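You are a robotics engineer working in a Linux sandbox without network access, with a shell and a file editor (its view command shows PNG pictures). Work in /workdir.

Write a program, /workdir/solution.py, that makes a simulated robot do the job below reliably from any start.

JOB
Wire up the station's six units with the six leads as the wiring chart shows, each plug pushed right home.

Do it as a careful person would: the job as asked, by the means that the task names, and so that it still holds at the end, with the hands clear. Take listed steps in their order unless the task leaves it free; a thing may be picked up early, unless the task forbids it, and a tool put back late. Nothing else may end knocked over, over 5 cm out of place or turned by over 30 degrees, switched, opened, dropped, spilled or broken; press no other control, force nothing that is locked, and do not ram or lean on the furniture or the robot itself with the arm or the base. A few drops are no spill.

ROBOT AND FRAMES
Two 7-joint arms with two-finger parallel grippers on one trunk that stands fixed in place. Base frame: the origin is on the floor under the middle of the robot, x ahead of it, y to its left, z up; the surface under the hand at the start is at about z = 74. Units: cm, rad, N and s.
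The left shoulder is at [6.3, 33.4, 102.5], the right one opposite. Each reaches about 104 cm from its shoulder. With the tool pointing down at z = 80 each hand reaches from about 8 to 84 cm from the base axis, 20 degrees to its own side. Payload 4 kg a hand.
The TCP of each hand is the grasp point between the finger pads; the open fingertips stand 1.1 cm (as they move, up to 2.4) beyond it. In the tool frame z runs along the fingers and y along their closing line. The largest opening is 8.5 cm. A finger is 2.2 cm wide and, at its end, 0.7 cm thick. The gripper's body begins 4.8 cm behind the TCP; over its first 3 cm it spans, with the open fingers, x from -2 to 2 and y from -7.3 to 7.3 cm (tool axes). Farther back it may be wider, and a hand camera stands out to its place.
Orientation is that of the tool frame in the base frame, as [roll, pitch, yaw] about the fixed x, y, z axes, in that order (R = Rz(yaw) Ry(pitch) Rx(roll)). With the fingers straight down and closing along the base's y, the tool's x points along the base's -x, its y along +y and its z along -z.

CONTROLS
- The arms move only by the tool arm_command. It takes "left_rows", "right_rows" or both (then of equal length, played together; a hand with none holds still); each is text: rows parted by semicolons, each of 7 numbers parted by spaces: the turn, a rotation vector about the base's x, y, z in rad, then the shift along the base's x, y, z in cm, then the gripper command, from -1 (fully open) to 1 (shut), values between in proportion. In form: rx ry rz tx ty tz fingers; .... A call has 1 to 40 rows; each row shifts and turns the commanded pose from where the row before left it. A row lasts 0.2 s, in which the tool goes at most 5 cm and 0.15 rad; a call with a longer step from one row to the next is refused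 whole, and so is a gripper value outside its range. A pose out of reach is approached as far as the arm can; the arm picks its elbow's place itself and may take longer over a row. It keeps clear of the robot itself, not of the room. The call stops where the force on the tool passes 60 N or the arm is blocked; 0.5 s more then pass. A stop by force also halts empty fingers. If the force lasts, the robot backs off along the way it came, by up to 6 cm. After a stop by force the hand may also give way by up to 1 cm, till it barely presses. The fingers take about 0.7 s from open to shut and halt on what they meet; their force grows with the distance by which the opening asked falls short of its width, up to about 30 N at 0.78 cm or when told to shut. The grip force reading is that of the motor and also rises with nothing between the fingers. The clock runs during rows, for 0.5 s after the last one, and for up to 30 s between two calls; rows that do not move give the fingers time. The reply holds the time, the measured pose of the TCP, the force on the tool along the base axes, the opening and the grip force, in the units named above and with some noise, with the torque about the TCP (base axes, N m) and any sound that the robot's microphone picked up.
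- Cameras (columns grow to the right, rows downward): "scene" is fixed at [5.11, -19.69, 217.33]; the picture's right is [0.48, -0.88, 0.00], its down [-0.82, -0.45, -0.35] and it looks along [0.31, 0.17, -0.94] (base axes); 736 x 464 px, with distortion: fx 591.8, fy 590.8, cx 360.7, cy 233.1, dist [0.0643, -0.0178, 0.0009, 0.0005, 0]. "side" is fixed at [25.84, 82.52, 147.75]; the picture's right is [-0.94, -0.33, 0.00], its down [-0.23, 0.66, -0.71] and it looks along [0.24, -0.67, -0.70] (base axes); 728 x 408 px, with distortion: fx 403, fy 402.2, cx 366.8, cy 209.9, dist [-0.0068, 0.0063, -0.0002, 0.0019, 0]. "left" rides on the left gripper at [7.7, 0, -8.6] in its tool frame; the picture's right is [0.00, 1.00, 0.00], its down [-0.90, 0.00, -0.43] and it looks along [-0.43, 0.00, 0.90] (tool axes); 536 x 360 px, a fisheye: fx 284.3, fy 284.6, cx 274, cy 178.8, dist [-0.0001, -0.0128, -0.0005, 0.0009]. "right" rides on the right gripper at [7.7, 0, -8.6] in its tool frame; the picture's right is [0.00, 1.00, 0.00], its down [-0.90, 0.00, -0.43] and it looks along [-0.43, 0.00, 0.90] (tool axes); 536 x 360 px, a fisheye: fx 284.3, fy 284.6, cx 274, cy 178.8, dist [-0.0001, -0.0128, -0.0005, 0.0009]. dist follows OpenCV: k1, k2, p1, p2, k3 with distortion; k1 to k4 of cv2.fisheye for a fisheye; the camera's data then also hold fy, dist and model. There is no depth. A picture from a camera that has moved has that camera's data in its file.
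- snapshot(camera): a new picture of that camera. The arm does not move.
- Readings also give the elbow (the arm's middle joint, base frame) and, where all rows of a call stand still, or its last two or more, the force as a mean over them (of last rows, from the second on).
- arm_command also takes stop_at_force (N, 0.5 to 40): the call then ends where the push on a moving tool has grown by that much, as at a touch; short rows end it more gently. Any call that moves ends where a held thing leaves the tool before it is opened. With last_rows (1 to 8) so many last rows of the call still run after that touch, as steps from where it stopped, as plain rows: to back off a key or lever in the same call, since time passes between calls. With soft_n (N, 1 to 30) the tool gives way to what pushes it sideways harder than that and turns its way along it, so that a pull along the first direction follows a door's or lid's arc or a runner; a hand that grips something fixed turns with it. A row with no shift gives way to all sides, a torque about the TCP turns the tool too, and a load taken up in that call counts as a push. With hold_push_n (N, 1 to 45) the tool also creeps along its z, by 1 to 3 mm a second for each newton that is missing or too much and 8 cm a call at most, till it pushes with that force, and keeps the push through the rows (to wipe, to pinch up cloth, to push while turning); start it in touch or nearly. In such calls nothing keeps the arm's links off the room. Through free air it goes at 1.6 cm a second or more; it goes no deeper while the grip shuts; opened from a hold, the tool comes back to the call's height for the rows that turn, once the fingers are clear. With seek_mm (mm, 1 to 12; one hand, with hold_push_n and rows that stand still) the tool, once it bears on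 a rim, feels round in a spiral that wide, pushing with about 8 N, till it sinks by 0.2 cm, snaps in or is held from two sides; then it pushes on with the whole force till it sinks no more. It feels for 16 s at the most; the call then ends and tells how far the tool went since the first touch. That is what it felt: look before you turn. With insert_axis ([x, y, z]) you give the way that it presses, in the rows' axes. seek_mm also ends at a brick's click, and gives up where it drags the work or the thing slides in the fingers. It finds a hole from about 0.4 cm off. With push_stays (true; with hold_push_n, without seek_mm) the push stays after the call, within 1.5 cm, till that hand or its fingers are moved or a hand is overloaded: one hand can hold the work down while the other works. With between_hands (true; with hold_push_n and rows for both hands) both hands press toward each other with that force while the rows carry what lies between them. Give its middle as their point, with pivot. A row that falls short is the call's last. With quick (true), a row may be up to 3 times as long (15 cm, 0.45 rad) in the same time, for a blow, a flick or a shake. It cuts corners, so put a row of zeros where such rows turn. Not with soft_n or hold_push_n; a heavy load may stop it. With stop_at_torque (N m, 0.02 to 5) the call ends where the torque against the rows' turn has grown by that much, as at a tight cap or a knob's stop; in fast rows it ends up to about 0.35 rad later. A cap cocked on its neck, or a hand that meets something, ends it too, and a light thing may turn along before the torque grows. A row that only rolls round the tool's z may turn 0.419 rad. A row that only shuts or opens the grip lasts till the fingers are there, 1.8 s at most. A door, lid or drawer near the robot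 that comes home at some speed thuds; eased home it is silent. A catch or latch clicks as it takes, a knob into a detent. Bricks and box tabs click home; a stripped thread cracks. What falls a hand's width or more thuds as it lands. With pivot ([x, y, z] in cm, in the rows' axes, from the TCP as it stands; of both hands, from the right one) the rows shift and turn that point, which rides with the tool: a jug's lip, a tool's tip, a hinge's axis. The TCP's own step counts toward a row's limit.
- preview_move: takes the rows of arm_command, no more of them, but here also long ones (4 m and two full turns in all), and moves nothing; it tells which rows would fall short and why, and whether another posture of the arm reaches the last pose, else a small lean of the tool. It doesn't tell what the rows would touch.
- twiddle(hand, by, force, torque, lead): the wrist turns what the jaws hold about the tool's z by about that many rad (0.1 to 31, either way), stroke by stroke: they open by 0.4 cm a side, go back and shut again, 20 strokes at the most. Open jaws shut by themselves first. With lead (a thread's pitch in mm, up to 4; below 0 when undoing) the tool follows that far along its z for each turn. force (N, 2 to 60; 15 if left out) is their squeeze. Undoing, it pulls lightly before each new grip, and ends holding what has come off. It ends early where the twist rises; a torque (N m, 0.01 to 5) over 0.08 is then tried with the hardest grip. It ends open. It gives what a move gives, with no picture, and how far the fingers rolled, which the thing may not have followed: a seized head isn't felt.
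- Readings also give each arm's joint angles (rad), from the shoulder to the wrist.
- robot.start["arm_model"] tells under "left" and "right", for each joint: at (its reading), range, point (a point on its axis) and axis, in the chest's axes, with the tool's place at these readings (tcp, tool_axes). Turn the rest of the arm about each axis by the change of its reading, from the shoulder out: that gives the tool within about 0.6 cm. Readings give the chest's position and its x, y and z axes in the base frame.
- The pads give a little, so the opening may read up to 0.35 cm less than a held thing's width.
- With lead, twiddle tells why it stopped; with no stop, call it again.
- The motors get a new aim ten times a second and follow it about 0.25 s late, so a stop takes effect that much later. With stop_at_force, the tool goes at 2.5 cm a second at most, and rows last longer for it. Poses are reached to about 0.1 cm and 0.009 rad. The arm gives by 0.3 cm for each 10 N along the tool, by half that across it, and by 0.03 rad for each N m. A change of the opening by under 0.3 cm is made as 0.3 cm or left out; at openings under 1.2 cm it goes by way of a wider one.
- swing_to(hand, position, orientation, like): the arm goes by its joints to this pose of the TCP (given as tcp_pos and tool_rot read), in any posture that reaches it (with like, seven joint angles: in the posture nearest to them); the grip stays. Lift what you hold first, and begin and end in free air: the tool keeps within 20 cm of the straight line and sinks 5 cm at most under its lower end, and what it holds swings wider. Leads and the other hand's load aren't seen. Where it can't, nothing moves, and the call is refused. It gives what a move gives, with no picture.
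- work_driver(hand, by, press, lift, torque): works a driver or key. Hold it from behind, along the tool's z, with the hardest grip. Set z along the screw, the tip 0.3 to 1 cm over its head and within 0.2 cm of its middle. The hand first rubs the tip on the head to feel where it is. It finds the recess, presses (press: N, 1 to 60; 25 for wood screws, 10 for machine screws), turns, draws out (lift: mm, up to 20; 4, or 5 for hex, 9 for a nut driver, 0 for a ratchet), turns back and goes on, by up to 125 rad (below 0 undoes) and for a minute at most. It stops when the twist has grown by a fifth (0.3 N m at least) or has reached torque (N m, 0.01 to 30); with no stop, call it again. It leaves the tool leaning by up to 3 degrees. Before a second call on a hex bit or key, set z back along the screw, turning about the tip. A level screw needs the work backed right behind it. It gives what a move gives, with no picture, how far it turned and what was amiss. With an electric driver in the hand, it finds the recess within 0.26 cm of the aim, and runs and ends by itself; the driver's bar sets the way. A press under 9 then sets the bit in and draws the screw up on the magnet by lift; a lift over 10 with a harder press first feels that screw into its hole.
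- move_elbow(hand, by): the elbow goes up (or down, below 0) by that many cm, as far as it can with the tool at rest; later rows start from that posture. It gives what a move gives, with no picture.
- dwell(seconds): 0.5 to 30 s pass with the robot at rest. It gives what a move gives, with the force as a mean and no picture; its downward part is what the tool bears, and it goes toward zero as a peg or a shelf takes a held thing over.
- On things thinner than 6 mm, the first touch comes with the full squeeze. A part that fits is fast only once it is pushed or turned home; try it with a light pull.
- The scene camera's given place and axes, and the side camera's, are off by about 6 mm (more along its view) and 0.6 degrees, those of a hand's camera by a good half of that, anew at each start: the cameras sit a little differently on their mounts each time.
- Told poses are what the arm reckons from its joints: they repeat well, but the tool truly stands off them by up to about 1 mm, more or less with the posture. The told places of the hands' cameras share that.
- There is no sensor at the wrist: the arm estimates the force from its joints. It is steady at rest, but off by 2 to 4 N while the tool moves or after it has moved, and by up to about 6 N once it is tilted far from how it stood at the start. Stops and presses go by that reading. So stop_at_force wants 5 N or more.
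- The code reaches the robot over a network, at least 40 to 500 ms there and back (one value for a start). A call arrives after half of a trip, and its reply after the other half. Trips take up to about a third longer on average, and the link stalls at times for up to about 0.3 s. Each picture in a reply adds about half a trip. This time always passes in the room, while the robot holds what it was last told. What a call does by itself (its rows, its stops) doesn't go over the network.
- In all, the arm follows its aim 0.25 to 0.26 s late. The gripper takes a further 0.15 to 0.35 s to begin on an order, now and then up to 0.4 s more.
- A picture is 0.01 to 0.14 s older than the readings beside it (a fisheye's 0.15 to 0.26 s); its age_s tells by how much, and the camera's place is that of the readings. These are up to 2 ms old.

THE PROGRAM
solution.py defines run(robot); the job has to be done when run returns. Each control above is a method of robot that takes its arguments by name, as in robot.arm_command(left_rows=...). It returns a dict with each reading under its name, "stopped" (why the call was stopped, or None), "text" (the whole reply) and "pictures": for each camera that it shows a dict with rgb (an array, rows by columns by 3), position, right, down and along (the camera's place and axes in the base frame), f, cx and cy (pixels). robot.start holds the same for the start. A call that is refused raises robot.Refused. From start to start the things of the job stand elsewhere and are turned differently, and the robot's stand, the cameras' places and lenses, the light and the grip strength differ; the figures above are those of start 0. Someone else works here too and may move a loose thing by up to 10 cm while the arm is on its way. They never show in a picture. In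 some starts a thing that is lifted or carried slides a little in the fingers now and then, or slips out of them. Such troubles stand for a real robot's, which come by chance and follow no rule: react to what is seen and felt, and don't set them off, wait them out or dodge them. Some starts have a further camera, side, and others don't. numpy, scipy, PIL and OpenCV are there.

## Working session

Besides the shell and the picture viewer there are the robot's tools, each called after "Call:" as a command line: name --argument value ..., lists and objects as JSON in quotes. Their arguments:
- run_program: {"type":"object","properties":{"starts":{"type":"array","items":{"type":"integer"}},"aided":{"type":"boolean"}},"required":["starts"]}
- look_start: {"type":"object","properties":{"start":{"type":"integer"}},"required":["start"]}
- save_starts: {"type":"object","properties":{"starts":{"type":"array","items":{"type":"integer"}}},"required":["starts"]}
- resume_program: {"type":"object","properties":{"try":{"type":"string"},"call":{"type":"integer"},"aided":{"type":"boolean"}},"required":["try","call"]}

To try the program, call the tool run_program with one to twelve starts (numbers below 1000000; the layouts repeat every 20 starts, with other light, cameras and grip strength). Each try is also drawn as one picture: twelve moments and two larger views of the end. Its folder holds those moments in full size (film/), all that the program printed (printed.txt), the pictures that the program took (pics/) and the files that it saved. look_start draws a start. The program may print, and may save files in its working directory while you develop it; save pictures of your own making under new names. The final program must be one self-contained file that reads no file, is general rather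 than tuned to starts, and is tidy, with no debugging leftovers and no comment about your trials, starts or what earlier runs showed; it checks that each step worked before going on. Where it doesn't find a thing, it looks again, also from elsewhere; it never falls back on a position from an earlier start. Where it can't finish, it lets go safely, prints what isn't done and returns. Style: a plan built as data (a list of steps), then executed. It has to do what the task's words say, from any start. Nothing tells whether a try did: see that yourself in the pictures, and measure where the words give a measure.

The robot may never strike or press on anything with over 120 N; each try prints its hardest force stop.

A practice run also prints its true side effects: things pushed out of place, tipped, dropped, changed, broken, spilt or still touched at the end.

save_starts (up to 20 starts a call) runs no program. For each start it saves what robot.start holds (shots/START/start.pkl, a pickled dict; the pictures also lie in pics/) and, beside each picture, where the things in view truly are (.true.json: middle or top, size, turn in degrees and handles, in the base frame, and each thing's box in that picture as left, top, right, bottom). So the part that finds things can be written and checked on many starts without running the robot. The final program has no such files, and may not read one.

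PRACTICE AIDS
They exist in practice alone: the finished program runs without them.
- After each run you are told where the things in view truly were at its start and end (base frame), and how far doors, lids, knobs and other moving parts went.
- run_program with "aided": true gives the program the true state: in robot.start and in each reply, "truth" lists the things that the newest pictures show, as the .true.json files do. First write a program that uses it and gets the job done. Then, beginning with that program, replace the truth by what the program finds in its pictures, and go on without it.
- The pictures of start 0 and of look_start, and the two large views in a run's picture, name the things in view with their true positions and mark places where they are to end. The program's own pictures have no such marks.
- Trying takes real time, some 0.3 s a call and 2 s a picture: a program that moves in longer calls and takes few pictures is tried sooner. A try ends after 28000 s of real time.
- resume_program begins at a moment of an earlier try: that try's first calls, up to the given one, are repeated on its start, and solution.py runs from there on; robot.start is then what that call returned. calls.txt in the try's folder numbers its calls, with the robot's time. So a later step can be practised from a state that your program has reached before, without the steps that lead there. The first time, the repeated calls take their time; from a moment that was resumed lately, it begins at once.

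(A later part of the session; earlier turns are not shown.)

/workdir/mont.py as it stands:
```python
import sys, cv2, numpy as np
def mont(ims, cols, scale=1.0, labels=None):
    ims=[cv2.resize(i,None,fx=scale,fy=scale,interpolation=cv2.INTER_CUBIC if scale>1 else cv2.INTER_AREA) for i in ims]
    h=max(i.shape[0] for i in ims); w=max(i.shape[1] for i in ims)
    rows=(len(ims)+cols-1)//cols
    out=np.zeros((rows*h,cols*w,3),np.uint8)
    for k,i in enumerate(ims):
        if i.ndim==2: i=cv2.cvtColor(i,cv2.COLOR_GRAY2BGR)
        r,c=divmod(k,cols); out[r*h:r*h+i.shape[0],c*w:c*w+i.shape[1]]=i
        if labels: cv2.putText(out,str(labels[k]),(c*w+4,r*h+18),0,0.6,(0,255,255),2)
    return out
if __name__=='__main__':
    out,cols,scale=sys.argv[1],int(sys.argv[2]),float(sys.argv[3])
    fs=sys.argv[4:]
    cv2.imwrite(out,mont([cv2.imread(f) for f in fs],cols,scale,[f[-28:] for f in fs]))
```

View /workdir/v/a.png

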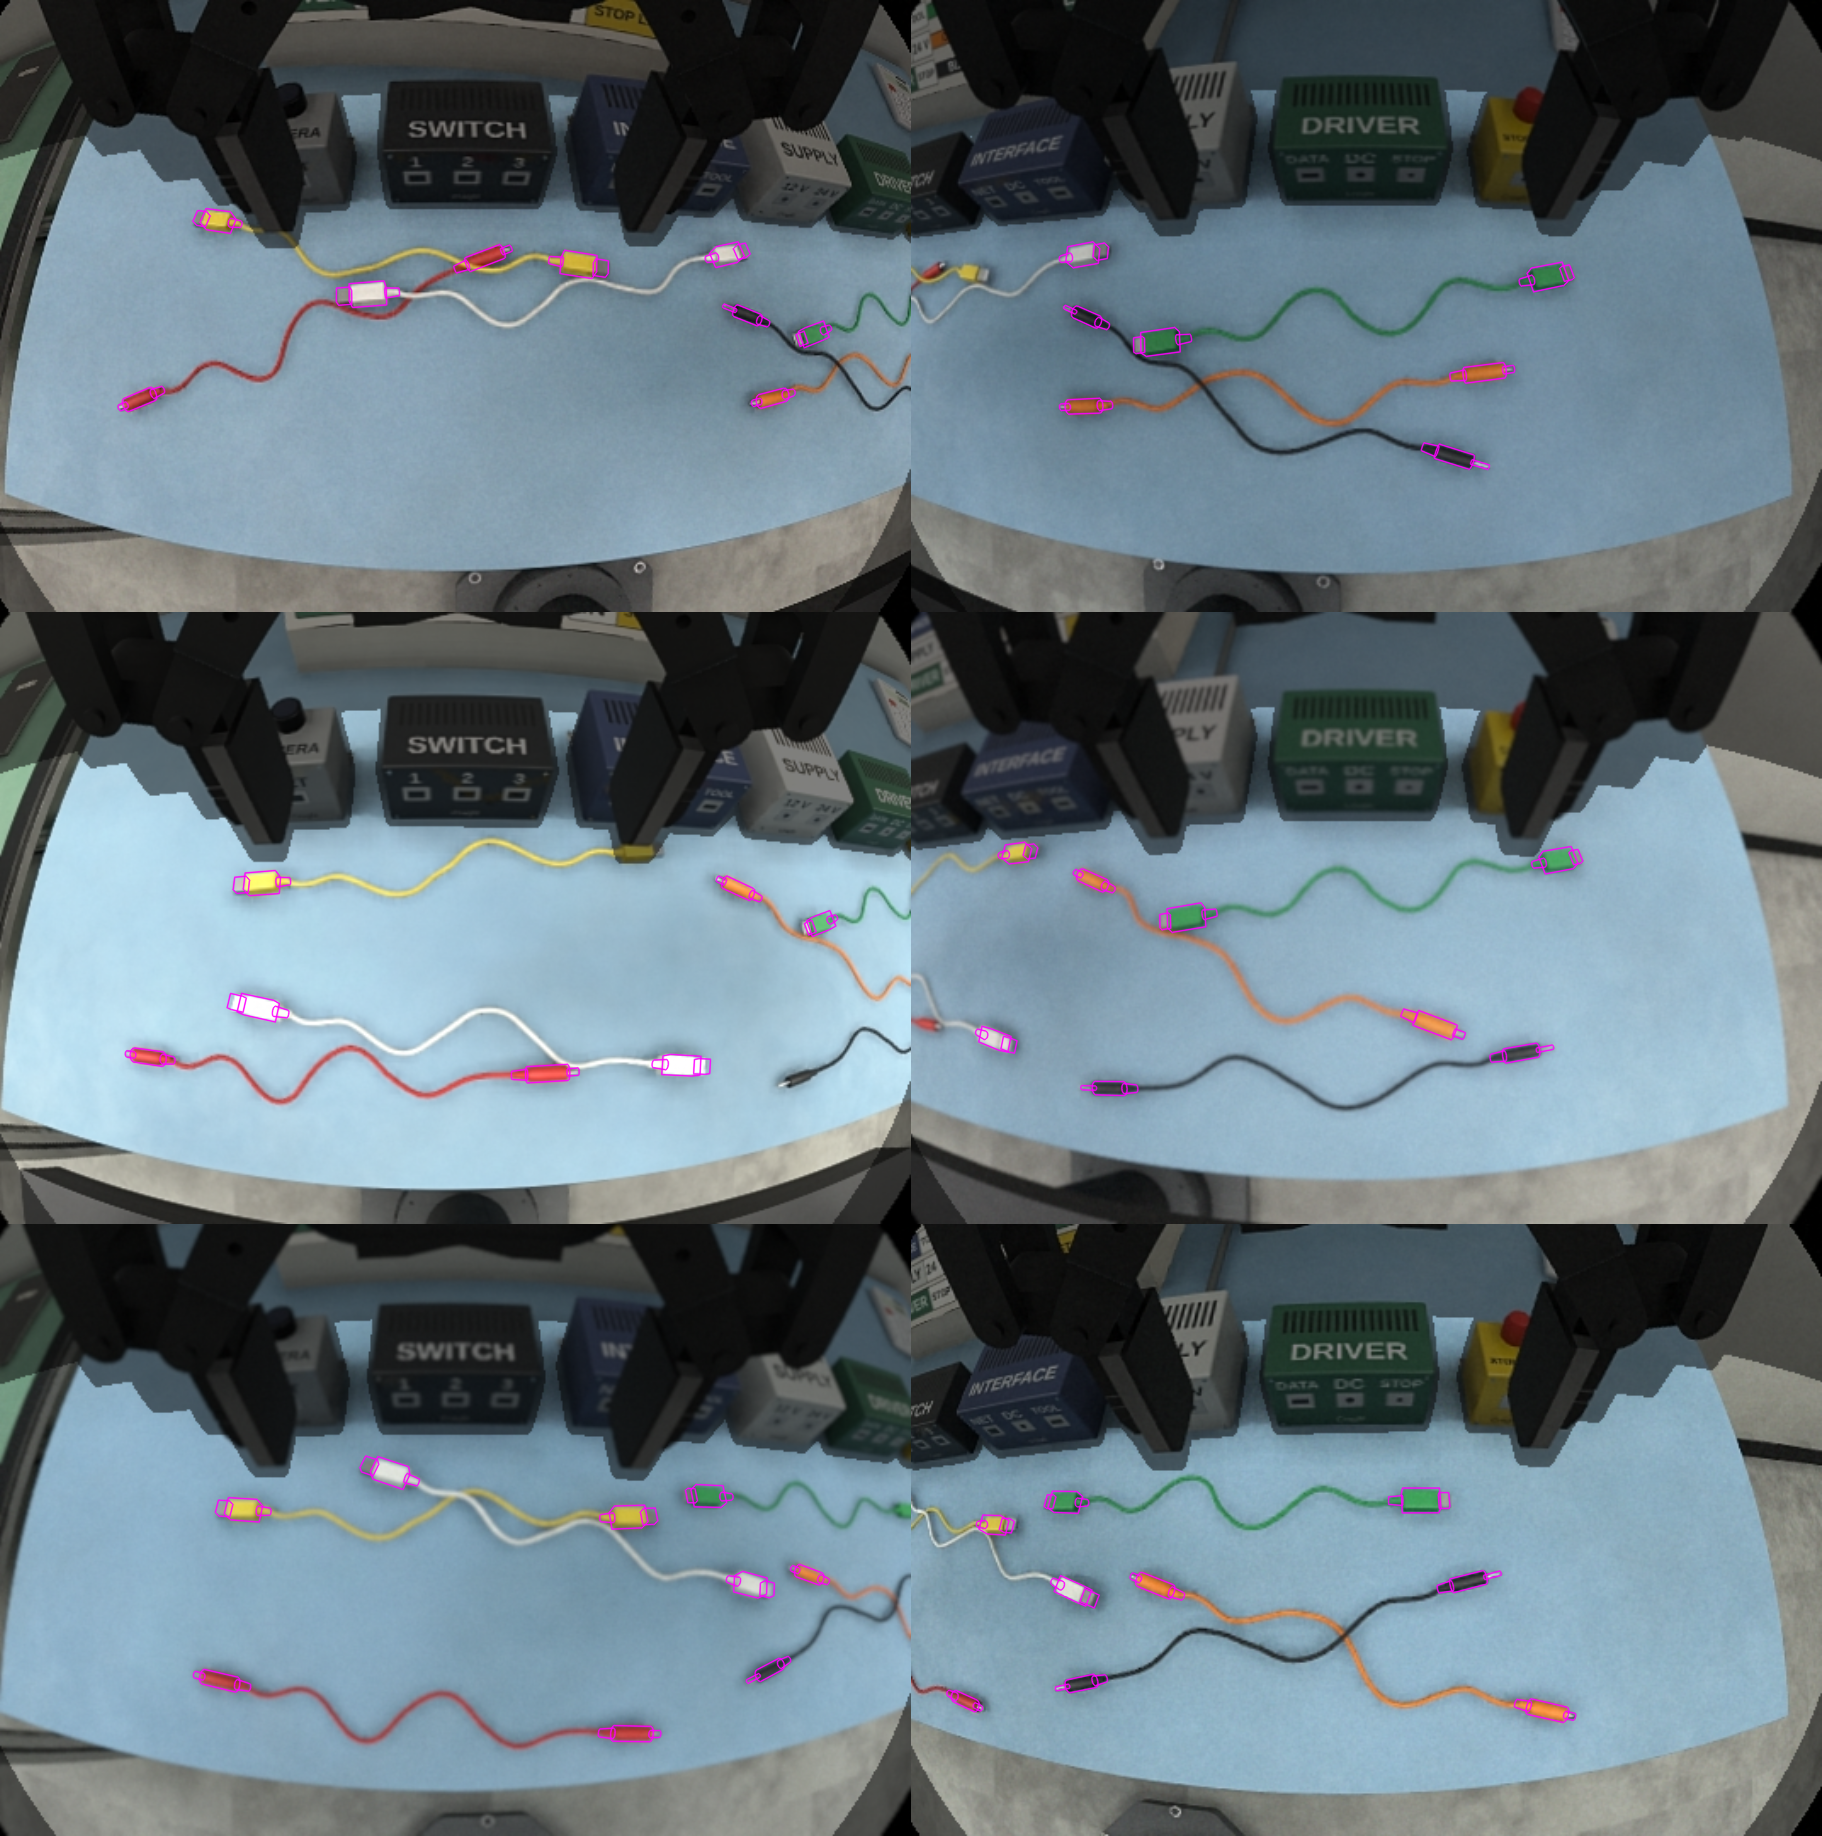

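```bash
cd /workdir; ls; wc -l src/*.py; cat src/a_head.py src/b_view.py
```

```text
base.py
e1.py
e2.py
e3.py
mont.py
pics
pv.py
rows.pkl
runs
shots
sol.py
solution.py
src
start0
t1.py
t2.py
t3.py
t4.py
t5.py
t6.py
t7.py
v
   80 src/a_head.py
   67 src/b_view.py
   71 src/c_station.py
   73 src/d_arms.py
  225 src/e_plugs.py
   17 src/z_dev.py
  533 total
"""Wires up the station: six leads, twelve plugs, found and checked with the hand cameras.

The wiring chart is the list CHART. make_plan() turns it into a list of steps, run() executes them.
Lengths are in cm, angles in rad. The station's own frame has its origin on the table below the middle
of the units' front faces, x into the units, y to the left and z up.
"""
import math
from collections import namedtuple

import cv2
import numpy as np
from scipy import ndimage
from scipy.optimize import least_squares, minimize
from scipy.spatial.transform import Rotation

# ---------------------------------------------------------------- the job and its parts

CHART = [
    ("yellow", ("CAMERA", "NET"), ("SWITCH", "1")),
    ("white", ("SWITCH", "3"), ("INTERFACE", "NET")),
    ("red", ("SUPPLY", "12 V"), ("INTERFACE", "DC")),
    ("green", ("INTERFACE", "TOOL"), ("DRIVER", "DATA")),
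    ("orange", ("SUPPLY", "24 V"), ("DRIVER", "DC")),
    ("black", ("DRIVER", "STOP"), ("STOP LAMP", "IN")),
]

# A plug's body, its nose (length, width, height) and the mouth of its socket (width, height).
Kind = namedtuple("Kind", "round length width height nose mouth")
NET = Kind(False, 2.8, 1.5, 1.4, (1.1, 1.17, 0.8), (1.35, 1.0))
DATA = Kind(False, 3.0, 1.7, 1.1, (0.8, 1.2, 0.45), (1.4, 0.65))
POWER = Kind(True, 3.1, 1.2, 1.2, (0.8, 0.55, 0.55), (0.7, 0.7))
JACK = Kind(True, 2.7, 1.1, 1.1, (1.35, 0.35, 0.35), (0.5, 0.5))
KINDS = {"yellow": NET, "white": NET, "red": POWER, "green": DATA, "orange": POWER, "black": JACK}
SLEEVE = 1.1  # length of the strain relief behind a plug's body
CORD = 0.4  # thickness of a cord

# A unit's middle (y), width, depth, height, the height of a lens or lamp on it, and its colour.
Unit = namedtuple("Unit", "y width depth height knob colour")
UNITS = {
    "CAMERA": Unit(38.0, 7.0, 6.0, 8.5, 2.2, (0.95, 0.95, 0.95)),
    "SWITCH": Unit(24.0, 13.0, 7.5, 7.5, 0.0, (0.35, 0.35, 0.37)),
    "INTERFACE": Unit(6.5, 14.0, 8.0, 8.0, 0.0, (0.4, 0.45, 0.8)),
    "SUPPLY": Unit(-9.5, 10.0, 10.0, 8.0, 0.0, (1.3, 1.3, 1.28)),
    "DRIVER": Unit(-25.0, 13.0, 8.0, 7.5, 0.0, (0.3, 0.65, 0.45)),
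    "STOP LAMP": Unit(-38.5, 6.0, 6.0, 7.5, 2.6, (1.3, 1.1, 0.35)),
}
# Each socket's kind and its place (y) from the middle of its unit.
SOCKETS = {
    ("CAMERA", "NET"): (NET, 0.0),
    ("SWITCH", "1"): (NET, 4.0), ("SWITCH", "2"): (NET, 0.0), ("SWITCH", "3"): (NET, -4.0),
    ("INTERFACE", "NET"): (NET, 4.3), ("INTERFACE", "DC"): (POWER, 0.0), ("INTERFACE", "TOOL"): (DATA, -4.3),
    ("SUPPLY", "12 V"): (POWER, 2.3), ("SUPPLY", "24 V"): (POWER, -2.3),
    ("DRIVER", "DATA"): (DATA, 4.0), ("DRIVER", "DC"): (POWER, 0.0), ("DRIVER", "STOP"): (JACK, -4.0),
    ("STOP LAMP", "IN"): (JACK, 0.0),
}
SOCKET_HEIGHT = 4.0
TABLE_Z = 74.0  # the table's rough height; the true one is measured
TABLE_COLOUR = np.array([0.82, 1.0, 1.12], np.float32)  # colours are taken relative to the table's

HANDS = ("left", "right")
X, Y, Z = np.eye(3)


def turn(axis, angle):
    return Rotation.from_rotvec(np.asarray(axis, float) * angle).as_matrix()


def tool_axes(yaw, tilt, lean=0.0):
    """Fingers down, hand camera behind them; tilt swings the fingers forward, lean to the left."""
    return turn(Z, yaw) @ turn(Y, -tilt) @ turn(X, lean) @ np.diag([-1.0, 1.0, -1.0])


def wrap(angle):
    return (angle + math.pi) % math.tau - math.pi


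def ahead(yaw):
    return np.array([math.cos(yaw), math.sin(yaw), 0.0])


# ---------------------------------------------------------------- pictures

class View:
    """A hand camera's picture: fisheye geometry, and colours balanced to the table's."""

    def __init__(self, picture, mount=None):
        u, _, v = np.linalg.svd(np.array([picture["right"], picture["down"], picture["along"]], float))
        self.told_axes, self.told_place = u @ v, np.array(picture["position"], float)
        self.focal = np.array([picture["f"], picture.get("fy", picture["f"])])
        self.centre = np.array([picture["cx"], picture["cy"]])
        self.dist = np.array(picture["dist"], float)
        self.set_mount(np.zeros(6) if mount is None else mount)
        rgb = np.asarray(picture["rgb"], np.float32)
        red, green, blue = np.moveaxis(cv2.GaussianBlur(rgb, (0, 0), 1.0), -1, 0)
        table = (green > 1.05 * red) & (blue > green) & (blue < 1.3 * green) & (green > 60)
        self.image = rgb / (np.median(rgb[table], 0) if table.sum() > 500 else 150 * TABLE_COLOUR) * TABLE_COLOUR
        self.size = np.array(rgb.shape[1::-1])

    def set_mount(self, mount):
        """mount: how far the camera is off its told pose; a shift and a turn in its own axes."""
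        self.place = self.told_place + mount[:3] @ self.told_axes
        self.axes = Rotation.from_rotvec(mount[3:]).as_matrix() @ self.told_axes

    def bend(self, angle):
        a, k = angle * angle, self.dist
        return 1 + a * (k[0] + a * (k[1] + a * (k[2] + a * k[3])))

    def pixel(self, points):
        q = (np.asarray(points, float) - self.place) @ self.axes.T
        radius = np.hypot(q[..., 0], q[..., 1]) + 1e-9
        angle = np.minimum(np.arctan2(radius, q[..., 2]), 1.6)
        return q[..., :2] * (angle * self.bend(angle) / radius)[..., None] * self.focal + self.centre

    def ray(self, pixels):
        m = (np.asarray(pixels, float) - self.centre) / self.focal
        radius = np.hypot(m[..., 0], m[..., 1]) + 1e-9
        angle = radius
        for _ in range(5):
            angle = radius / self.bend(angle)
        return np.concatenate([m * (np.sin(angle) / radius)[..., None], np.cos(angle)[..., None]], -1) @ self.axes

    def on_level(self, pixels, z):
        ray = self.ray(pixels)
        return self.place + ray * ((z - self.place[2]) / np.minimum(ray[..., 2], -0.05))[..., None]

    def shows(self, points, margin=6):
        pixels = self.pixel(points)
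        inside = ((pixels > margin) & (pixels < self.size - margin)).all(-1)
        return inside & (np.linalg.norm(pixels - self.centre, axis=-1) < 1.02 * self.focal[0] - margin)

    def sample(self, layer, points, outside=0.0):
        """The layer's values at a 2-D array of points."""
        pixels = self.pixel(points).astype(np.float32)
        return cv2.remap(layer, pixels[..., 0], pixels[..., 1], cv2.INTER_LINEAR, borderValue=(outside,) * 3)


def grid(origin, first, second, steps_first, steps_second):
    return origin + steps_first[:, None, None] * first + steps_second[None, :, None] * second


def tint(colours):
    """Warmth, greenness and brightness, scaled so that 1 is a clear difference."""
    red, green, blue = np.moveaxis(np.asarray(colours, np.float32), -1, 0)
    total = red + green + blue + 0.15
    return np.stack([8 * (red - blue) / total, 6 * (2 * green - red - blue) / total, 1.5 * np.log(total)], -1)
```

```bash
cd /workdir; cat src/c_station.py src/d_arms.py src/z_dev.py sol.py
```

```text
# ---------------------------------------------------------------- the station

class Station:
    """The row of units: its frame, and where each socket was measured."""

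    def __init__(self, x, y, yaw, z=TABLE_Z):
        self.origin, self.yaw, self.axes = np.array([x, y, z], float), yaw, turn(Z, yaw)
        self.sockets = {name: self.to_base([0.0, UNITS[name[0]].y + y, SOCKET_HEIGHT])
                        for name, (_, y) in SOCKETS.items()}

    def to_base(self, points):
        return self.origin + np.asarray(points, float) @ self.axes.T

    def to_own(self, points):
        return (np.asarray(points, float) - self.origin) @ self.axes


def find_station(views):
    """Slides a coloured model of the row over the table. Returns the best place and how well it fits."""
    points, colours = [], []
    for unit in UNITS.values():
        for y in unit.y + np.linspace(-1, 1, 7) * (unit.width / 2 - 0.4):
            top = [((x, y, unit.height), unit.colour) for x in np.linspace(0.4, unit.depth - 0.8, 4)]
            front = [((0, y, z), 0.7 * np.array(unit.colour)) for z in (0.5, 1.5, unit.height - 0.6)]
            for point, colour in top + front + [((x, y, 0), 0.85 * TABLE_COLOUR) for x in (-0.5, -1.5)]:
                points.append(point)
                colours.append(colour)
    points, colours = np.array(points) + TABLE_Z * Z, tint(colours)
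    layers = [tint(view.image) for view in views]

    def fit(poses):
        cos, sin = np.cos(poses[:, 2:]), np.sin(poses[:, 2:])
        placed = np.stack([poses[:, :1] + cos * points[:, 0] - sin * points[:, 1],
                           poses[:, 1:2] + sin * points[:, 0] + cos * points[:, 1],
                           np.broadcast_to(points[:, 2], (len(poses), len(points)))], -1)
        return np.mean([np.exp(-((view.sample(layer, placed, 9.0) - colours) ** 2).sum(-1)).mean(-1)
                        for view, layer in zip(views, layers)], 0)

    poses = np.array([(x, y, yaw) for x in np.arange(40, 86, 2.0) for y in np.arange(-36, 30, 2.0)
                      for yaw in np.arange(-3, 4) * 0.08])
    best = poses[np.concatenate([fit(part) for part in np.array_split(poses, 10)]).argmax()]
    simplex = best + np.vstack([np.zeros(3), np.diag([1.0, 1.0, 0.03])])
    result = minimize(lambda pose: -fit(pose[None])[0], best, method="Nelder-Mead",
                      options={"initial_simplex": simplex, "xatol": 0.01, "fatol": 1e-3})
    return Station(*result.x), -result.fun


def find_mouth(view, station, name, reach):
    """Looks for a socket's dark mouth in its pale frame. Returns its pixel and how clear it is, or None."""
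    kind, place, step = SOCKETS[name][0], station.sockets[name], 0.05
    if not view.shows(place, 15):
        return None
    across, up = np.arange(-18, 19) * step, np.arange(-16, 17) * step
    y, z = np.meshgrid(across, up, indexing="ij")
    if kind.round:
        outside = np.hypot(y, z) - kind.mouth[0] / 2
    else:
        outside = np.maximum(abs(y) - kind.mouth[0] / 2, abs(z) - kind.mouth[1] / 2)
    pattern = np.clip(0.5 + outside / 0.2, 0, 1).astype(np.float32)
    extra = round(reach / step)
    points = grid(place, station.axes[:, 1], Z, np.arange(-18 - extra, 19 + extra) * step,
                  np.arange(-16 - extra, 17 + extra) * step)
    patch = view.sample(view.image[..., 1:].mean(-1), points)
    match = cv2.matchTemplate(patch, pattern, cv2.TM_CCOEFF_NORMED)
    i, j = np.unravel_index(match.argmax(), match.shape)
    if match[i, j] < 0.8 or not (0 < i < 2 * extra and 0 < j < 2 * extra):
        return None
    di, dj = [(a - c) / (2 * (a - 2 * b + c) - 1e-9) for a, b, c in (match[i - 1:i + 2, j], match[i, j - 1:j + 2])]
    return view.pixel(place + step * ((i + di - extra) * station.axes[:, 1] + (j + dj - extra) * Z)), match[i, j]


# ---------------------------------------------------------------- the arms

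FULL_OPENING = 8.5


class Arms:
    """Moves the hands through poses (place, axes), and keeps track of what they were last told."""

    def __init__(self, robot):
        self.robot, self.reply = robot, robot.start
        self.aim = {hand: self.pose(hand) for hand in HANDS}
        self.opening = {hand: FULL_OPENING for hand in HANDS}
        self.mount = {hand: np.zeros(6) for hand in HANDS}

    def pose(self, hand):
        return (np.array(self.reply[hand + "_tcp_pos"], float),
                Rotation.from_euler("xyz", self.reply[hand + "_tool_rot"]).as_matrix())

    def width(self, hand):
        return self.reply[hand + "_grip_width"]

    def force(self, hand):
        return np.array(self.reply.get(hand + "_mean force", self.reply[hand + "_ft_force"]), float)

    def rows(self, hand, poses, step=4.0, spin=0.13):
        place, axes = self.aim[hand]
        rows = []
        for next_place, next_axes in poses:
            shift, twist = next_place - place, Rotation.from_matrix(next_axes @ axes.T).as_rotvec()
            count = max(1, math.ceil(max(np.linalg.norm(shift) / step, np.linalg.norm(twist) / spin)))
            rows += [np.concatenate([twist, shift]) / count] * count
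            place, axes = next_place, next_axes
        return rows

    def text(self, hand, rows):
        fingers = 1 - 2 * self.opening[hand] / FULL_OPENING
        return "; ".join(" ".join("%.5f" % value for value in (*row, fingers)) for row in rows)

    def send(self, rows, **options):
        """Plays the rows of one or both hands. Returns why they were stopped, or None."""
        count = max(map(len, rows.values()))
        rows = {hand: list(part) + [np.zeros(6)] * (count - len(part)) for hand, part in rows.items()}
        for first in range(0, count, 40):
            parts = {hand: part[first:first + 40] for hand, part in rows.items()}
            self.reply = self.robot.arm_command(
                **{hand + "_rows": self.text(hand, part) for hand, part in parts.items()}, **options)
            trace(self, parts, options)  # DEV
            for hand, part in parts.items():
                place, axes = self.aim[hand]
                for row in part:
                    place, axes = place + row[3:], Rotation.from_rotvec(row[:3]).as_matrix() @ axes
                astray = np.linalg.norm(place - self.pose(hand)[0]) > 1.5
                self.aim[hand] = self.pose(hand) if self.reply["stopped"] or astray else (place, axes)
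            if self.reply["stopped"]:
                return self.reply["stopped"]
        return None

    def move(self, hand, *poses, step=4.0, spin=0.13, **options):
        return self.send({hand: self.rows(hand, poses, step, spin)}, **options)

    def rest(self, hand, rows=1, **options):
        return self.send({hand: [np.zeros(6)] * rows}, **options)

    def grip(self, hand, opening):
        self.opening[hand] = opening
        return self.rest(hand)

    def look(self, hand):
        picture = self.robot.snapshot(camera=hand)
        keep(self, hand, picture)  # DEV
        return View(picture["pictures"][hand], self.mount[hand])


# ---- DEV helpers
import pickle, time
_N = [0]; TAG = ['']; _LOG = open('trace.txt', 'w') if __name__ != 'sol' else None
def trace(arms, parts, options):
    r = arms.reply
    extra = [l[:150] for l in r['text'].split('\n') if not any(l.startswith(k) for k in ('left_', 'right_', 'chest', 't:', 'left joints', 'right joints'))]
    for h, p in parts.items():
        _LOG.write('t=%.1f %s n=%d d=%s o=%.2f %s -> %s %s F %s T %s w %.2f gf %.1f J %s %s\n' % (r['t'], h, len(p), np.sum(p, 0).round(2).tolist(), arms.opening[h], options or '', r[h+'_tcp_pos'], r[h+'_tool_rot'], r[h+'_ft_force'], r[h+'_ft_torque'], r[h+'_grip_width'], r[h+'_grasp_force'], np.round(r[h+'_joint angles'], 1).tolist(), extra))
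    _LOG.flush()
TRUTH = [None]
def keep(arms, h, r):
    p = dict(r['pictures'][h]); p['tcp'], p['tool'] = arms.pose(h); p['width'] = arms.width(h); p['truth'] = r.get('truth'); p['mount'] = arms.mount[h].copy(); p['hand'] = h; p['t'] = arms.reply['t']
    p['poses'] = {k: arms.pose(k) for k in HANDS}
    TRUTH[0] = r.get('truth')
    name = 'p%03d_%s_%s.pkl' % (_N[0], h, TAG[0]); _N[0] += 1
    _LOG.write('   picture %s\n' % name)
    pickle.dump(p, open(name, 'wb'))
import glob
__name__='sol'
for _f in sorted(glob.glob('/workdir/src/*.py')): exec(compile(open(_f).read(),_f,'exec'))
def load(f, mount=None):
    p=pickle.load(open(f,'rb')); v=View(p, p['mount'] if mount is None else mount); v.p=p; return v
np.set_printoptions(precision=3,suppress=True,linewidth=200)
from mont import mont
```

```bash
cd /workdir; cat src/e_plugs.py; cat t6.py; cat e3.py
```

```text
# ---------------------------------------------------------------- finding plugs

# Hue (degrees) and strength of each lead's colour, as it differs from the table's.
HUES = {"yellow": (14, 1.2), "orange": (-5, 1.25), "red": (-21, 1.0), "green": (84, 0.48), "white": (-2, 0.44)}


class Layers:
    """For each lead, how much of each pixel it covers; and which pixels show the table top at all."""

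    def __init__(self, view, station, tool, opening):
        image = cv2.GaussianBlur(view.image, (0, 0), 0.6)
        light = image.sum(-1) / TABLE_COLOUR.sum()
        red, green, blue = np.moveaxis(image - light[..., None] * TABLE_COLOUR, -1, 0)
        warm, lush = red - blue, green - (red + blue) / 2
        hue, strength = np.degrees(np.arctan2(lush, warm)), np.hypot(warm, lush) / (light + 0.05)
        lit = light > 0.3
        cores = {"green": (hue > 50) & (hue < 130) & (strength > 0.27) & lit,
                 "yellow": (hue > 5) & (hue < 35) & (strength > 0.55) & lit,
                 "orange": (hue > -13) & (hue <= 5) & (strength > 0.55) & lit,
                 "red": (hue > -45) & (hue <= -13) & (strength > 0.55) & (light > 0.2)}
        coloured = ndimage.binary_dilation(np.any(list(cores.values()), 0), iterations=2)
        bare = (strength < 0.12) & (light > 0.35)
        ground = cv2.GaussianBlur(np.where(bare, light, 0), (0, 0), 12) + 1e-3
        ground /= cv2.GaussianBlur(bare.astype(np.float32), (0, 0), 12) + 1e-3
        cores["white"] = (warm > 0.2 * ground) & (light > 1.08 * ground) & ~coloured
        cores["black"] = (light < 0.52 * ground) & (strength > 0.08) & ~coloured
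        gaps = np.array([ndimage.distance_transform_edt(~ndimage.binary_opening(core, np.ones((1, 2))))
                         for core in cores.values()])
        self.owner = np.where(gaps.min(0) <= 3.5, gaps.argmin(0), -1)
        self.index = {colour: index for index, colour in enumerate(cores)}
        self.cover = {}
        for colour, index in self.index.items():
            if colour == "black":
                cover = (0.78 - light / ground) / 0.42
            else:
                angle, full = HUES[colour]
                cover = (warm * math.cos(math.radians(angle)) + lush * math.sin(math.radians(angle))) / (full * ground)
            self.cover[colour] = np.where(self.owner == index, np.clip(cover, 0, 1.2), 0).astype(np.float32)
        self.open = open_view(view, station, tool, opening)
        self.anything = np.max(list(self.cover.values()), 0)
        self.view, self.light, self.warm, self.ground = view, light, warm, ground


def corners(low, high):
    return np.array([(x, y, z) for x in (low[0], high[0]) for y in (low[1], high[1]) for z in (low[2], high[2])])


def edge_points(box, count=6):
    """Points along the edges of a box that is given by its eight corners."""
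    return np.concatenate([np.linspace(box[i], box[i | bit], count) for i in range(8) for bit in (1, 2, 4)
                           if not i & bit])


def unit_boxes():
    """The units and what stands on them, as (low, high) corners in the station's frame."""
    boxes = []
    for unit in UNITS.values():
        boxes.append(((0, unit.y - unit.width / 2, 0), (unit.depth, unit.y + unit.width / 2, unit.height)))
        if unit.knob:
            boxes.append(((2.0, unit.y - 1.5, unit.height), (5.5, unit.y + 1.5, unit.height + unit.knob)))
    return np.array(boxes, float)


def fingertip(opening):
    """How far the fingertips stand beyond the TCP; they swing on a linkage."""
    return math.sqrt(5.72 ** 2 - (opening / 2 - 0.53) ** 2) - 3.27


def finger_boxes(opening):
    """The fingers and their linkage, as (low, high) corners in the tool's frame."""
    half, tip = opening / 2, fingertip(opening)
    one = [((-1.1, half, tip - 1.9), (1.1, half + 0.8, tip)),
           ((-1.1, half, tip - 3.8), (1.1, half + 1.4, tip - 1.9)),
           ((-1.95, half, tip - 6.0), (1.95, half + 1.6, tip - 3.8)),
           ((-1.4, half, tip - 6.0), (1.4, half + 3.2, tip - 4.3)),
           ((-1.95, 0.6, -7.5), (1.95, half + 1.6, tip - 6.0))]
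    return np.array(one + [((a[0], -b[1], a[2]), (b[0], -a[1], b[2])) for a, b in one])


def open_view(view, station, tool, opening):
    """The pixels in which the table is hidden neither by a unit nor by the hand's own fingers."""
    hidden = np.zeros(view.size[::-1], np.uint8)
    place, axes = tool
    solids = [station.to_base(corners(*box)) for box in unit_boxes()]
    solids += [place + corners(*box) @ axes.T for box in finger_boxes(opening)]
    for solid in solids:
        points = edge_points(solid)
        points = points[(points - view.place) @ view.axes[2] > 0]
        if len(points) > 2:
            cv2.fillConvexPoly(hidden, cv2.convexHull(view.pixel(points).round().astype(np.int32)), 1)
    pixels = np.stack(np.meshgrid(*map(np.arange, view.size)), -1)
    spots = station.to_own(view.on_level(pixels, station.origin[2]))
    inside = (spots[..., 0] < 14) & (np.linalg.norm(pixels - view.centre, axis=-1) < 1.02 * view.focal[0])
    return inside & ~ndimage.binary_dilation(hidden, iterations=2) & (pixels[..., 1] < view.size[1] - 25)


class Plug(namedtuple("Plug", "colour place yaw pitch roll score")):
    """A plug's pose: the middle of its body, and where its nose points."""

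    @property
    def kind(self):
        return KINDS[self.colour]

    @property
    def axes(self):
        return turn(Z, self.yaw) @ turn(Y, -self.pitch) @ turn(X, self.roll)


def plug_parts(kind):
    """The corners of a plug's body, sleeve and nose, in its own frame (x toward the nose)."""
    angles = np.arange(12) * math.tau / 12
    circle = np.stack([np.cos(angles), np.sin(angles)], 1) * 0.505
    section = circle if kind.round else np.array([(-0.5, -0.5), (-0.5, 0.5), (0.5, 0.5), (0.5, -0.5)])

    def prism(*slices):
        return np.array([(x, y, z) for x, shape in slices for y, z in shape])

    half, body, nose = kind.length / 2, section * (kind.width, kind.height), section * kind.nose[1:]
    return (prism((-half, body), (half, body)), prism((-half, circle * 0.8), (-half - SLEEVE, circle * 0.6)),
            prism((half, nose), (half + kind.nose[0], nose)))


def outside_by(outline, pixels):
    """How far each pixel lies outside the convex hull of the outline's points (below 0: inside)."""
    hull = outline[cv2.convexHull(outline.astype(np.float32), returnPoints=False)[:, 0]]
    sides = np.roll(hull, -1, 0) - hull
    normals = np.stack([sides[:, 1], -sides[:, 0]], 1) / (np.linalg.norm(sides, axis=1, keepdims=True) + 1e-9)
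    return (pixels @ normals.T - (hull * normals).sum(1)).max(1)


class Patch:
    """The pixels round a plug in one picture, to which its silhouette is fitted."""

    def __init__(self, layers, plug, margin):
        self.view, self.parts, self.white = layers.view, plug_parts(plug.kind), plug.colour == "white"
        outlines = self.outlines(plug)
        reach = margin * self.view.focal[0] / np.linalg.norm(plug.place - self.view.place) + 2
        every = np.concatenate(outlines)
        low = np.clip(every.min(0) - reach, 0, self.view.size).astype(int)
        high = np.clip(every.max(0) + reach, 0, self.view.size).astype(int)
        pixels = np.stack(np.meshgrid(*map(np.arange, low, high)), -1).reshape(-1, 2)
        rear, middle = self.view.pixel([plug.place - plug.axes[:, 0] * (plug.kind.length / 2 + SLEEVE - 0.2), plug.place])
        pixels = pixels[(outside_by(every, pixels) < reach) & ((pixels - rear) @ (middle - rear) > 0)]
        owner = layers.owner[pixels[:, 1], pixels[:, 0]]
        foreign = (owner != layers.index[plug.colour]) & (layers.anything[pixels[:, 1], pixels[:, 0]] > 0.25)
        usable = layers.open[pixels[:, 1], pixels[:, 0]] & ~foreign
        if self.white:
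            usable &= (outside_by(outlines[2], pixels) > 1.5) | (outside_by(outlines[0], pixels) < 0.5)
        self.share = usable.mean() if len(usable) else 0.0
        self.pixels = pixels[usable]
        self.seen = layers.cover[plug.colour][self.pixels[:, 1], self.pixels[:, 0]]
        inner = self.seen[self.drawn(plug) > 0.9]
        self.level = np.percentile(inner, 60) if len(inner) > 5 else 0.0
        self.seen = np.clip(self.seen / max(self.level, 0.5) * 1.5 - 0.2, 0, 1)

    def outlines(self, plug):
        axes = plug.axes
        return [self.view.pixel(plug.place + part @ axes.T) for part in self.parts]

    def drawn(self, plug):
        body, sleeve, _ = self.outlines(plug)
        gap = np.minimum(outside_by(body, self.pixels), outside_by(sleeve, self.pixels))
        return 0.5 - 0.5 * np.tanh(gap / 1.2)

    def overlap(self, plug):
        drawn = self.drawn(plug)
        return np.minimum(drawn, self.seen).sum() / (np.maximum(drawn, self.seen).sum() + 1e-6)


def fit_plug(plug, pictures, free=(0, 1, 3), margins=(0.9, 0.5)):
    """Moves a plug until its silhouette fits the pictures. free: which of x, y, z, yaw, pitch, roll may change."""
    free, slack = list(free), np.array([3.0, 3.0, 0.5, 1.0, 0.2, 0.3])[list(free)]
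    first = np.array([*plug.place, plug.yaw, plug.pitch, plug.roll])

    def posed(change):
        pose = first.copy()
        pose[free] += change
        return plug._replace(place=pose[:3], yaw=wrap(pose[3]), pitch=pose[4], roll=pose[5])

    change, patches = np.zeros(len(free)), []
    for margin in margins:
        patches = [Patch(layers, posed(change), margin) for layers in pictures]
        patches = [patch for patch in patches if patch.share > 0.4 and len(patch.pixels) > 60]
        if not patches:
            return plug._replace(score=0.0)

        def misfit(values):
            return np.concatenate([patch.drawn(posed(values)) - patch.seen for patch in patches] + [values / slack])

        change = least_squares(misfit, change, x_scale=slack, max_nfev=15, xtol=1e-3, ftol=1e-3).x
    return posed(change)._replace(score=min(patch.overlap(posed(change)) for patch in patches))


def cord_behind(layers, plug):
    """How surely a cord leaves the plug at its rear end (0 to 1)."""
    end = plug.place - ahead(plug.yaw) * (plug.kind.length / 2 + SLEEVE)
    fan = np.array([[end - ahead(plug.yaw + angle) * distance for angle in np.linspace(-0.9, 0.9, 25)]
                    for distance in (0.5, 1.0, 1.5, 2.0, 2.5)])
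    return np.clip(2.5 * layers.view.sample(layers.cover[plug.colour], fan).max(1), 0, 1).mean()


def find_plugs(layers, station, colour):
    """The plugs of one lead that lie on the table in this picture, the clearest first."""
    kind, step = KINDS[colour], 0.15
    points = grid(station.to_base([0, 0, kind.height / 2]), station.axes[:, 0], station.axes[:, 1],
                  np.arange(-36, 14, step), np.arange(-70, 70, step))
    near = np.linalg.norm(points - layers.view.place, axis=-1) < 55
    cover = layers.view.sample(layers.cover[colour] * layers.open, points) * near
    smooth = cv2.GaussianBlur(np.minimum(cover, 0.8), (0, 0), 0.55 / step)
    peaks = np.argwhere((smooth == ndimage.maximum_filter(smooth, round(3 / step))) & (smooth > 0.3))
    found = []
    for i, j in sorted(peaks, key=lambda peak: -smooth[tuple(peak)])[:12]:
        window = np.s_[max(i - 16, 0):i + 17, max(j - 16, 0):j + 17]
        weights = np.maximum(smooth[window] - 0.7 * smooth[i, j], 0).ravel()
        spots = points[window].reshape(-1, 3)
        axis = np.linalg.eigh(np.cov(spots[:, :2].T, aweights=weights))[1][:, 1]
        middle, yaw = np.average(spots, 0, weights), math.atan2(axis[1], axis[0])
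        trials = [fit_plug(Plug(colour, middle + 0.2 * ahead(way), way, 0.0, 0.0, 0.0), [layers])
                  for way in (yaw, wrap(yaw + math.pi))]
        best = max(trials, key=lambda plug: plug.score + 0.3 * cord_behind(layers, plug))
        if best.score > 0.6 and all(np.linalg.norm(best.place - other.place) > 1.5 for other in found):
            found.append(best)
    return sorted(found, key=lambda plug: -plug.score)


exec(open('sol.py').read())
names=list(SOCKETS)
allres=[]
for s in [0,6,11,13]:
    d=f'runs/004_start{s}'
    sv=pickle.load(open(f'shots/{s}/start.pkl','rb'))
    t0=time.time(); st,q=find_station([View(sv['pictures'][h]) for h in HANDS]); print(time.time()-t0)
    views=[load(f) for f in sorted(glob.glob(d+'/p*cal.pkl'))]
    for it,reach in enumerate([1.5,.4]):
        obs=[]
        for v in views:
            for k,n in enumerate(names):
                if np.linalg.norm(st.sockets[n]-v.place)>33: continue
                r=find_mouth(v,st,n,reach)
                if r: obs.append((v,k,r[0],r[1]))
        nom=np.array([[0,UNITS[n[0]].y+SOCKETS[n][1],4] for n in names])
        def unpack(p):
            S=Station(*p[:4]); return S, S.to_base(nom+p[16:].reshape(-1,3))
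        def res(p):
            S,pts=unpack(p)
            for v in views: v.set_mount(p[4:10] if v.p['hand']=='left' else p[10:16])
            r=np.concatenate([v.pixel(pts[k])-uv for v,k,uv,q in obs])/.5
            return np.concatenate([r,p[4:16]/np.tile([.4,.4,.4,.007,.007,.007],2),(p[16:].reshape(-1,3)/[.05,.3,.05]).ravel()])
        p0=np.concatenate([st.origin[:2],[st.yaw,74],np.zeros(12+39)])
        o=least_squares(res,p0,loss='soft_l1'); r=res(o.x)
        st,pts=unpack(o.x); st.sockets=dict(zip(names,pts))
    print(s,len(obs),'rms px',np.std(r[:2*len(obs)])*.5,np.median(abs(r[:2*len(obs)]))*.5,o.x[:4]); print(' L',o.x[4:10],' R',o.x[10:16]); print(' dy',o.x[16:].reshape(-1,3)[:,1].round(2)); print(' dz',o.x[16:].reshape(-1,3)[:,2].round(2)); print(' n',np.bincount([k for v,k,_,_ in obs]), np.round(np.percentile([q for *_,q in obs],[5,50]),2))
    C=np.linalg.inv(o.jac.T@o.jac); print(' sd',np.sqrt(np.diag(C))[:10])
    pickle.dump(o.x,open(d+'/cal.pk','wb'))
    for v in views:
        rr=np.array([v.pixel(pts[k])-uv for w,k,uv,q in obs if w is v]); print('   ',v.p['hand'][0],len(rr),rr.mean(0).round(2),rr.std(0).round(2),end=';')
    print()
CAMERA = np.array([7.6, 0, -8.6])
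def looking(st, y, dist, yaw, tilt, lean=0., off=.12):
    R = tool_axes(st.yaw+yaw, tilt, lean)
    d = R @ np.array([-math.sin(.44-off), 0, math.cos(.44-off)])
    cam = st.to_base([0, y, 4]) - dist*d
    return cam - R @ CAMERA, R
def run(robot):
    a = Arms(robot)
    st, q = find_station([View(robot.start['pictures'][h]) for h in HANDS]); print(st.origin, st.yaw, q)
    for (yl, yr, dist, yaw, tilt) in [(22, -22, 27, 0, .35), (31, -10, 21, 0, .6), (24, -14, 24, -.6, .55), (12, -30, 24, .6, .55), (3, -34, 21, 0, .6), (16, -20, 24, 0, .9)]:
        a.send({'left': a.rows('left', [looking(st, yl, dist, yaw, tilt)]), 'right': a.rows('right', [looking(st, yr, dist, yaw, tilt)])})
        a.rest('left'); TAG[0] = 'cal'
        for h in HANDS: print(h, (a.pose(h)[0]-a.aim[h][0]).round(2), Rotation.from_matrix(a.pose(h)[1]@a.aim[h][1].T).as_rotvec().round(3), st.to_own(a.pose(h)[0]).round(1)); a.look(h)
    R = tool_axes(0, -.1)
    a.send({h: a.rows(h, [(st.to_base([-23, y, 36]) - R @ CAMERA, R)]) for h, y in (('left', 25), ('right', -25))}); a.rest('left'); TAG[0] = 'survey'
    for h in HANDS: print(h, (a.pose(h)[0]-a.aim[h][0]).round(2)); a.look(h)
    a.grip('left', 3); a.grip('right', 1.5); TAG[0] = 'fingers'
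    for h in HANDS: a.look(h)
```

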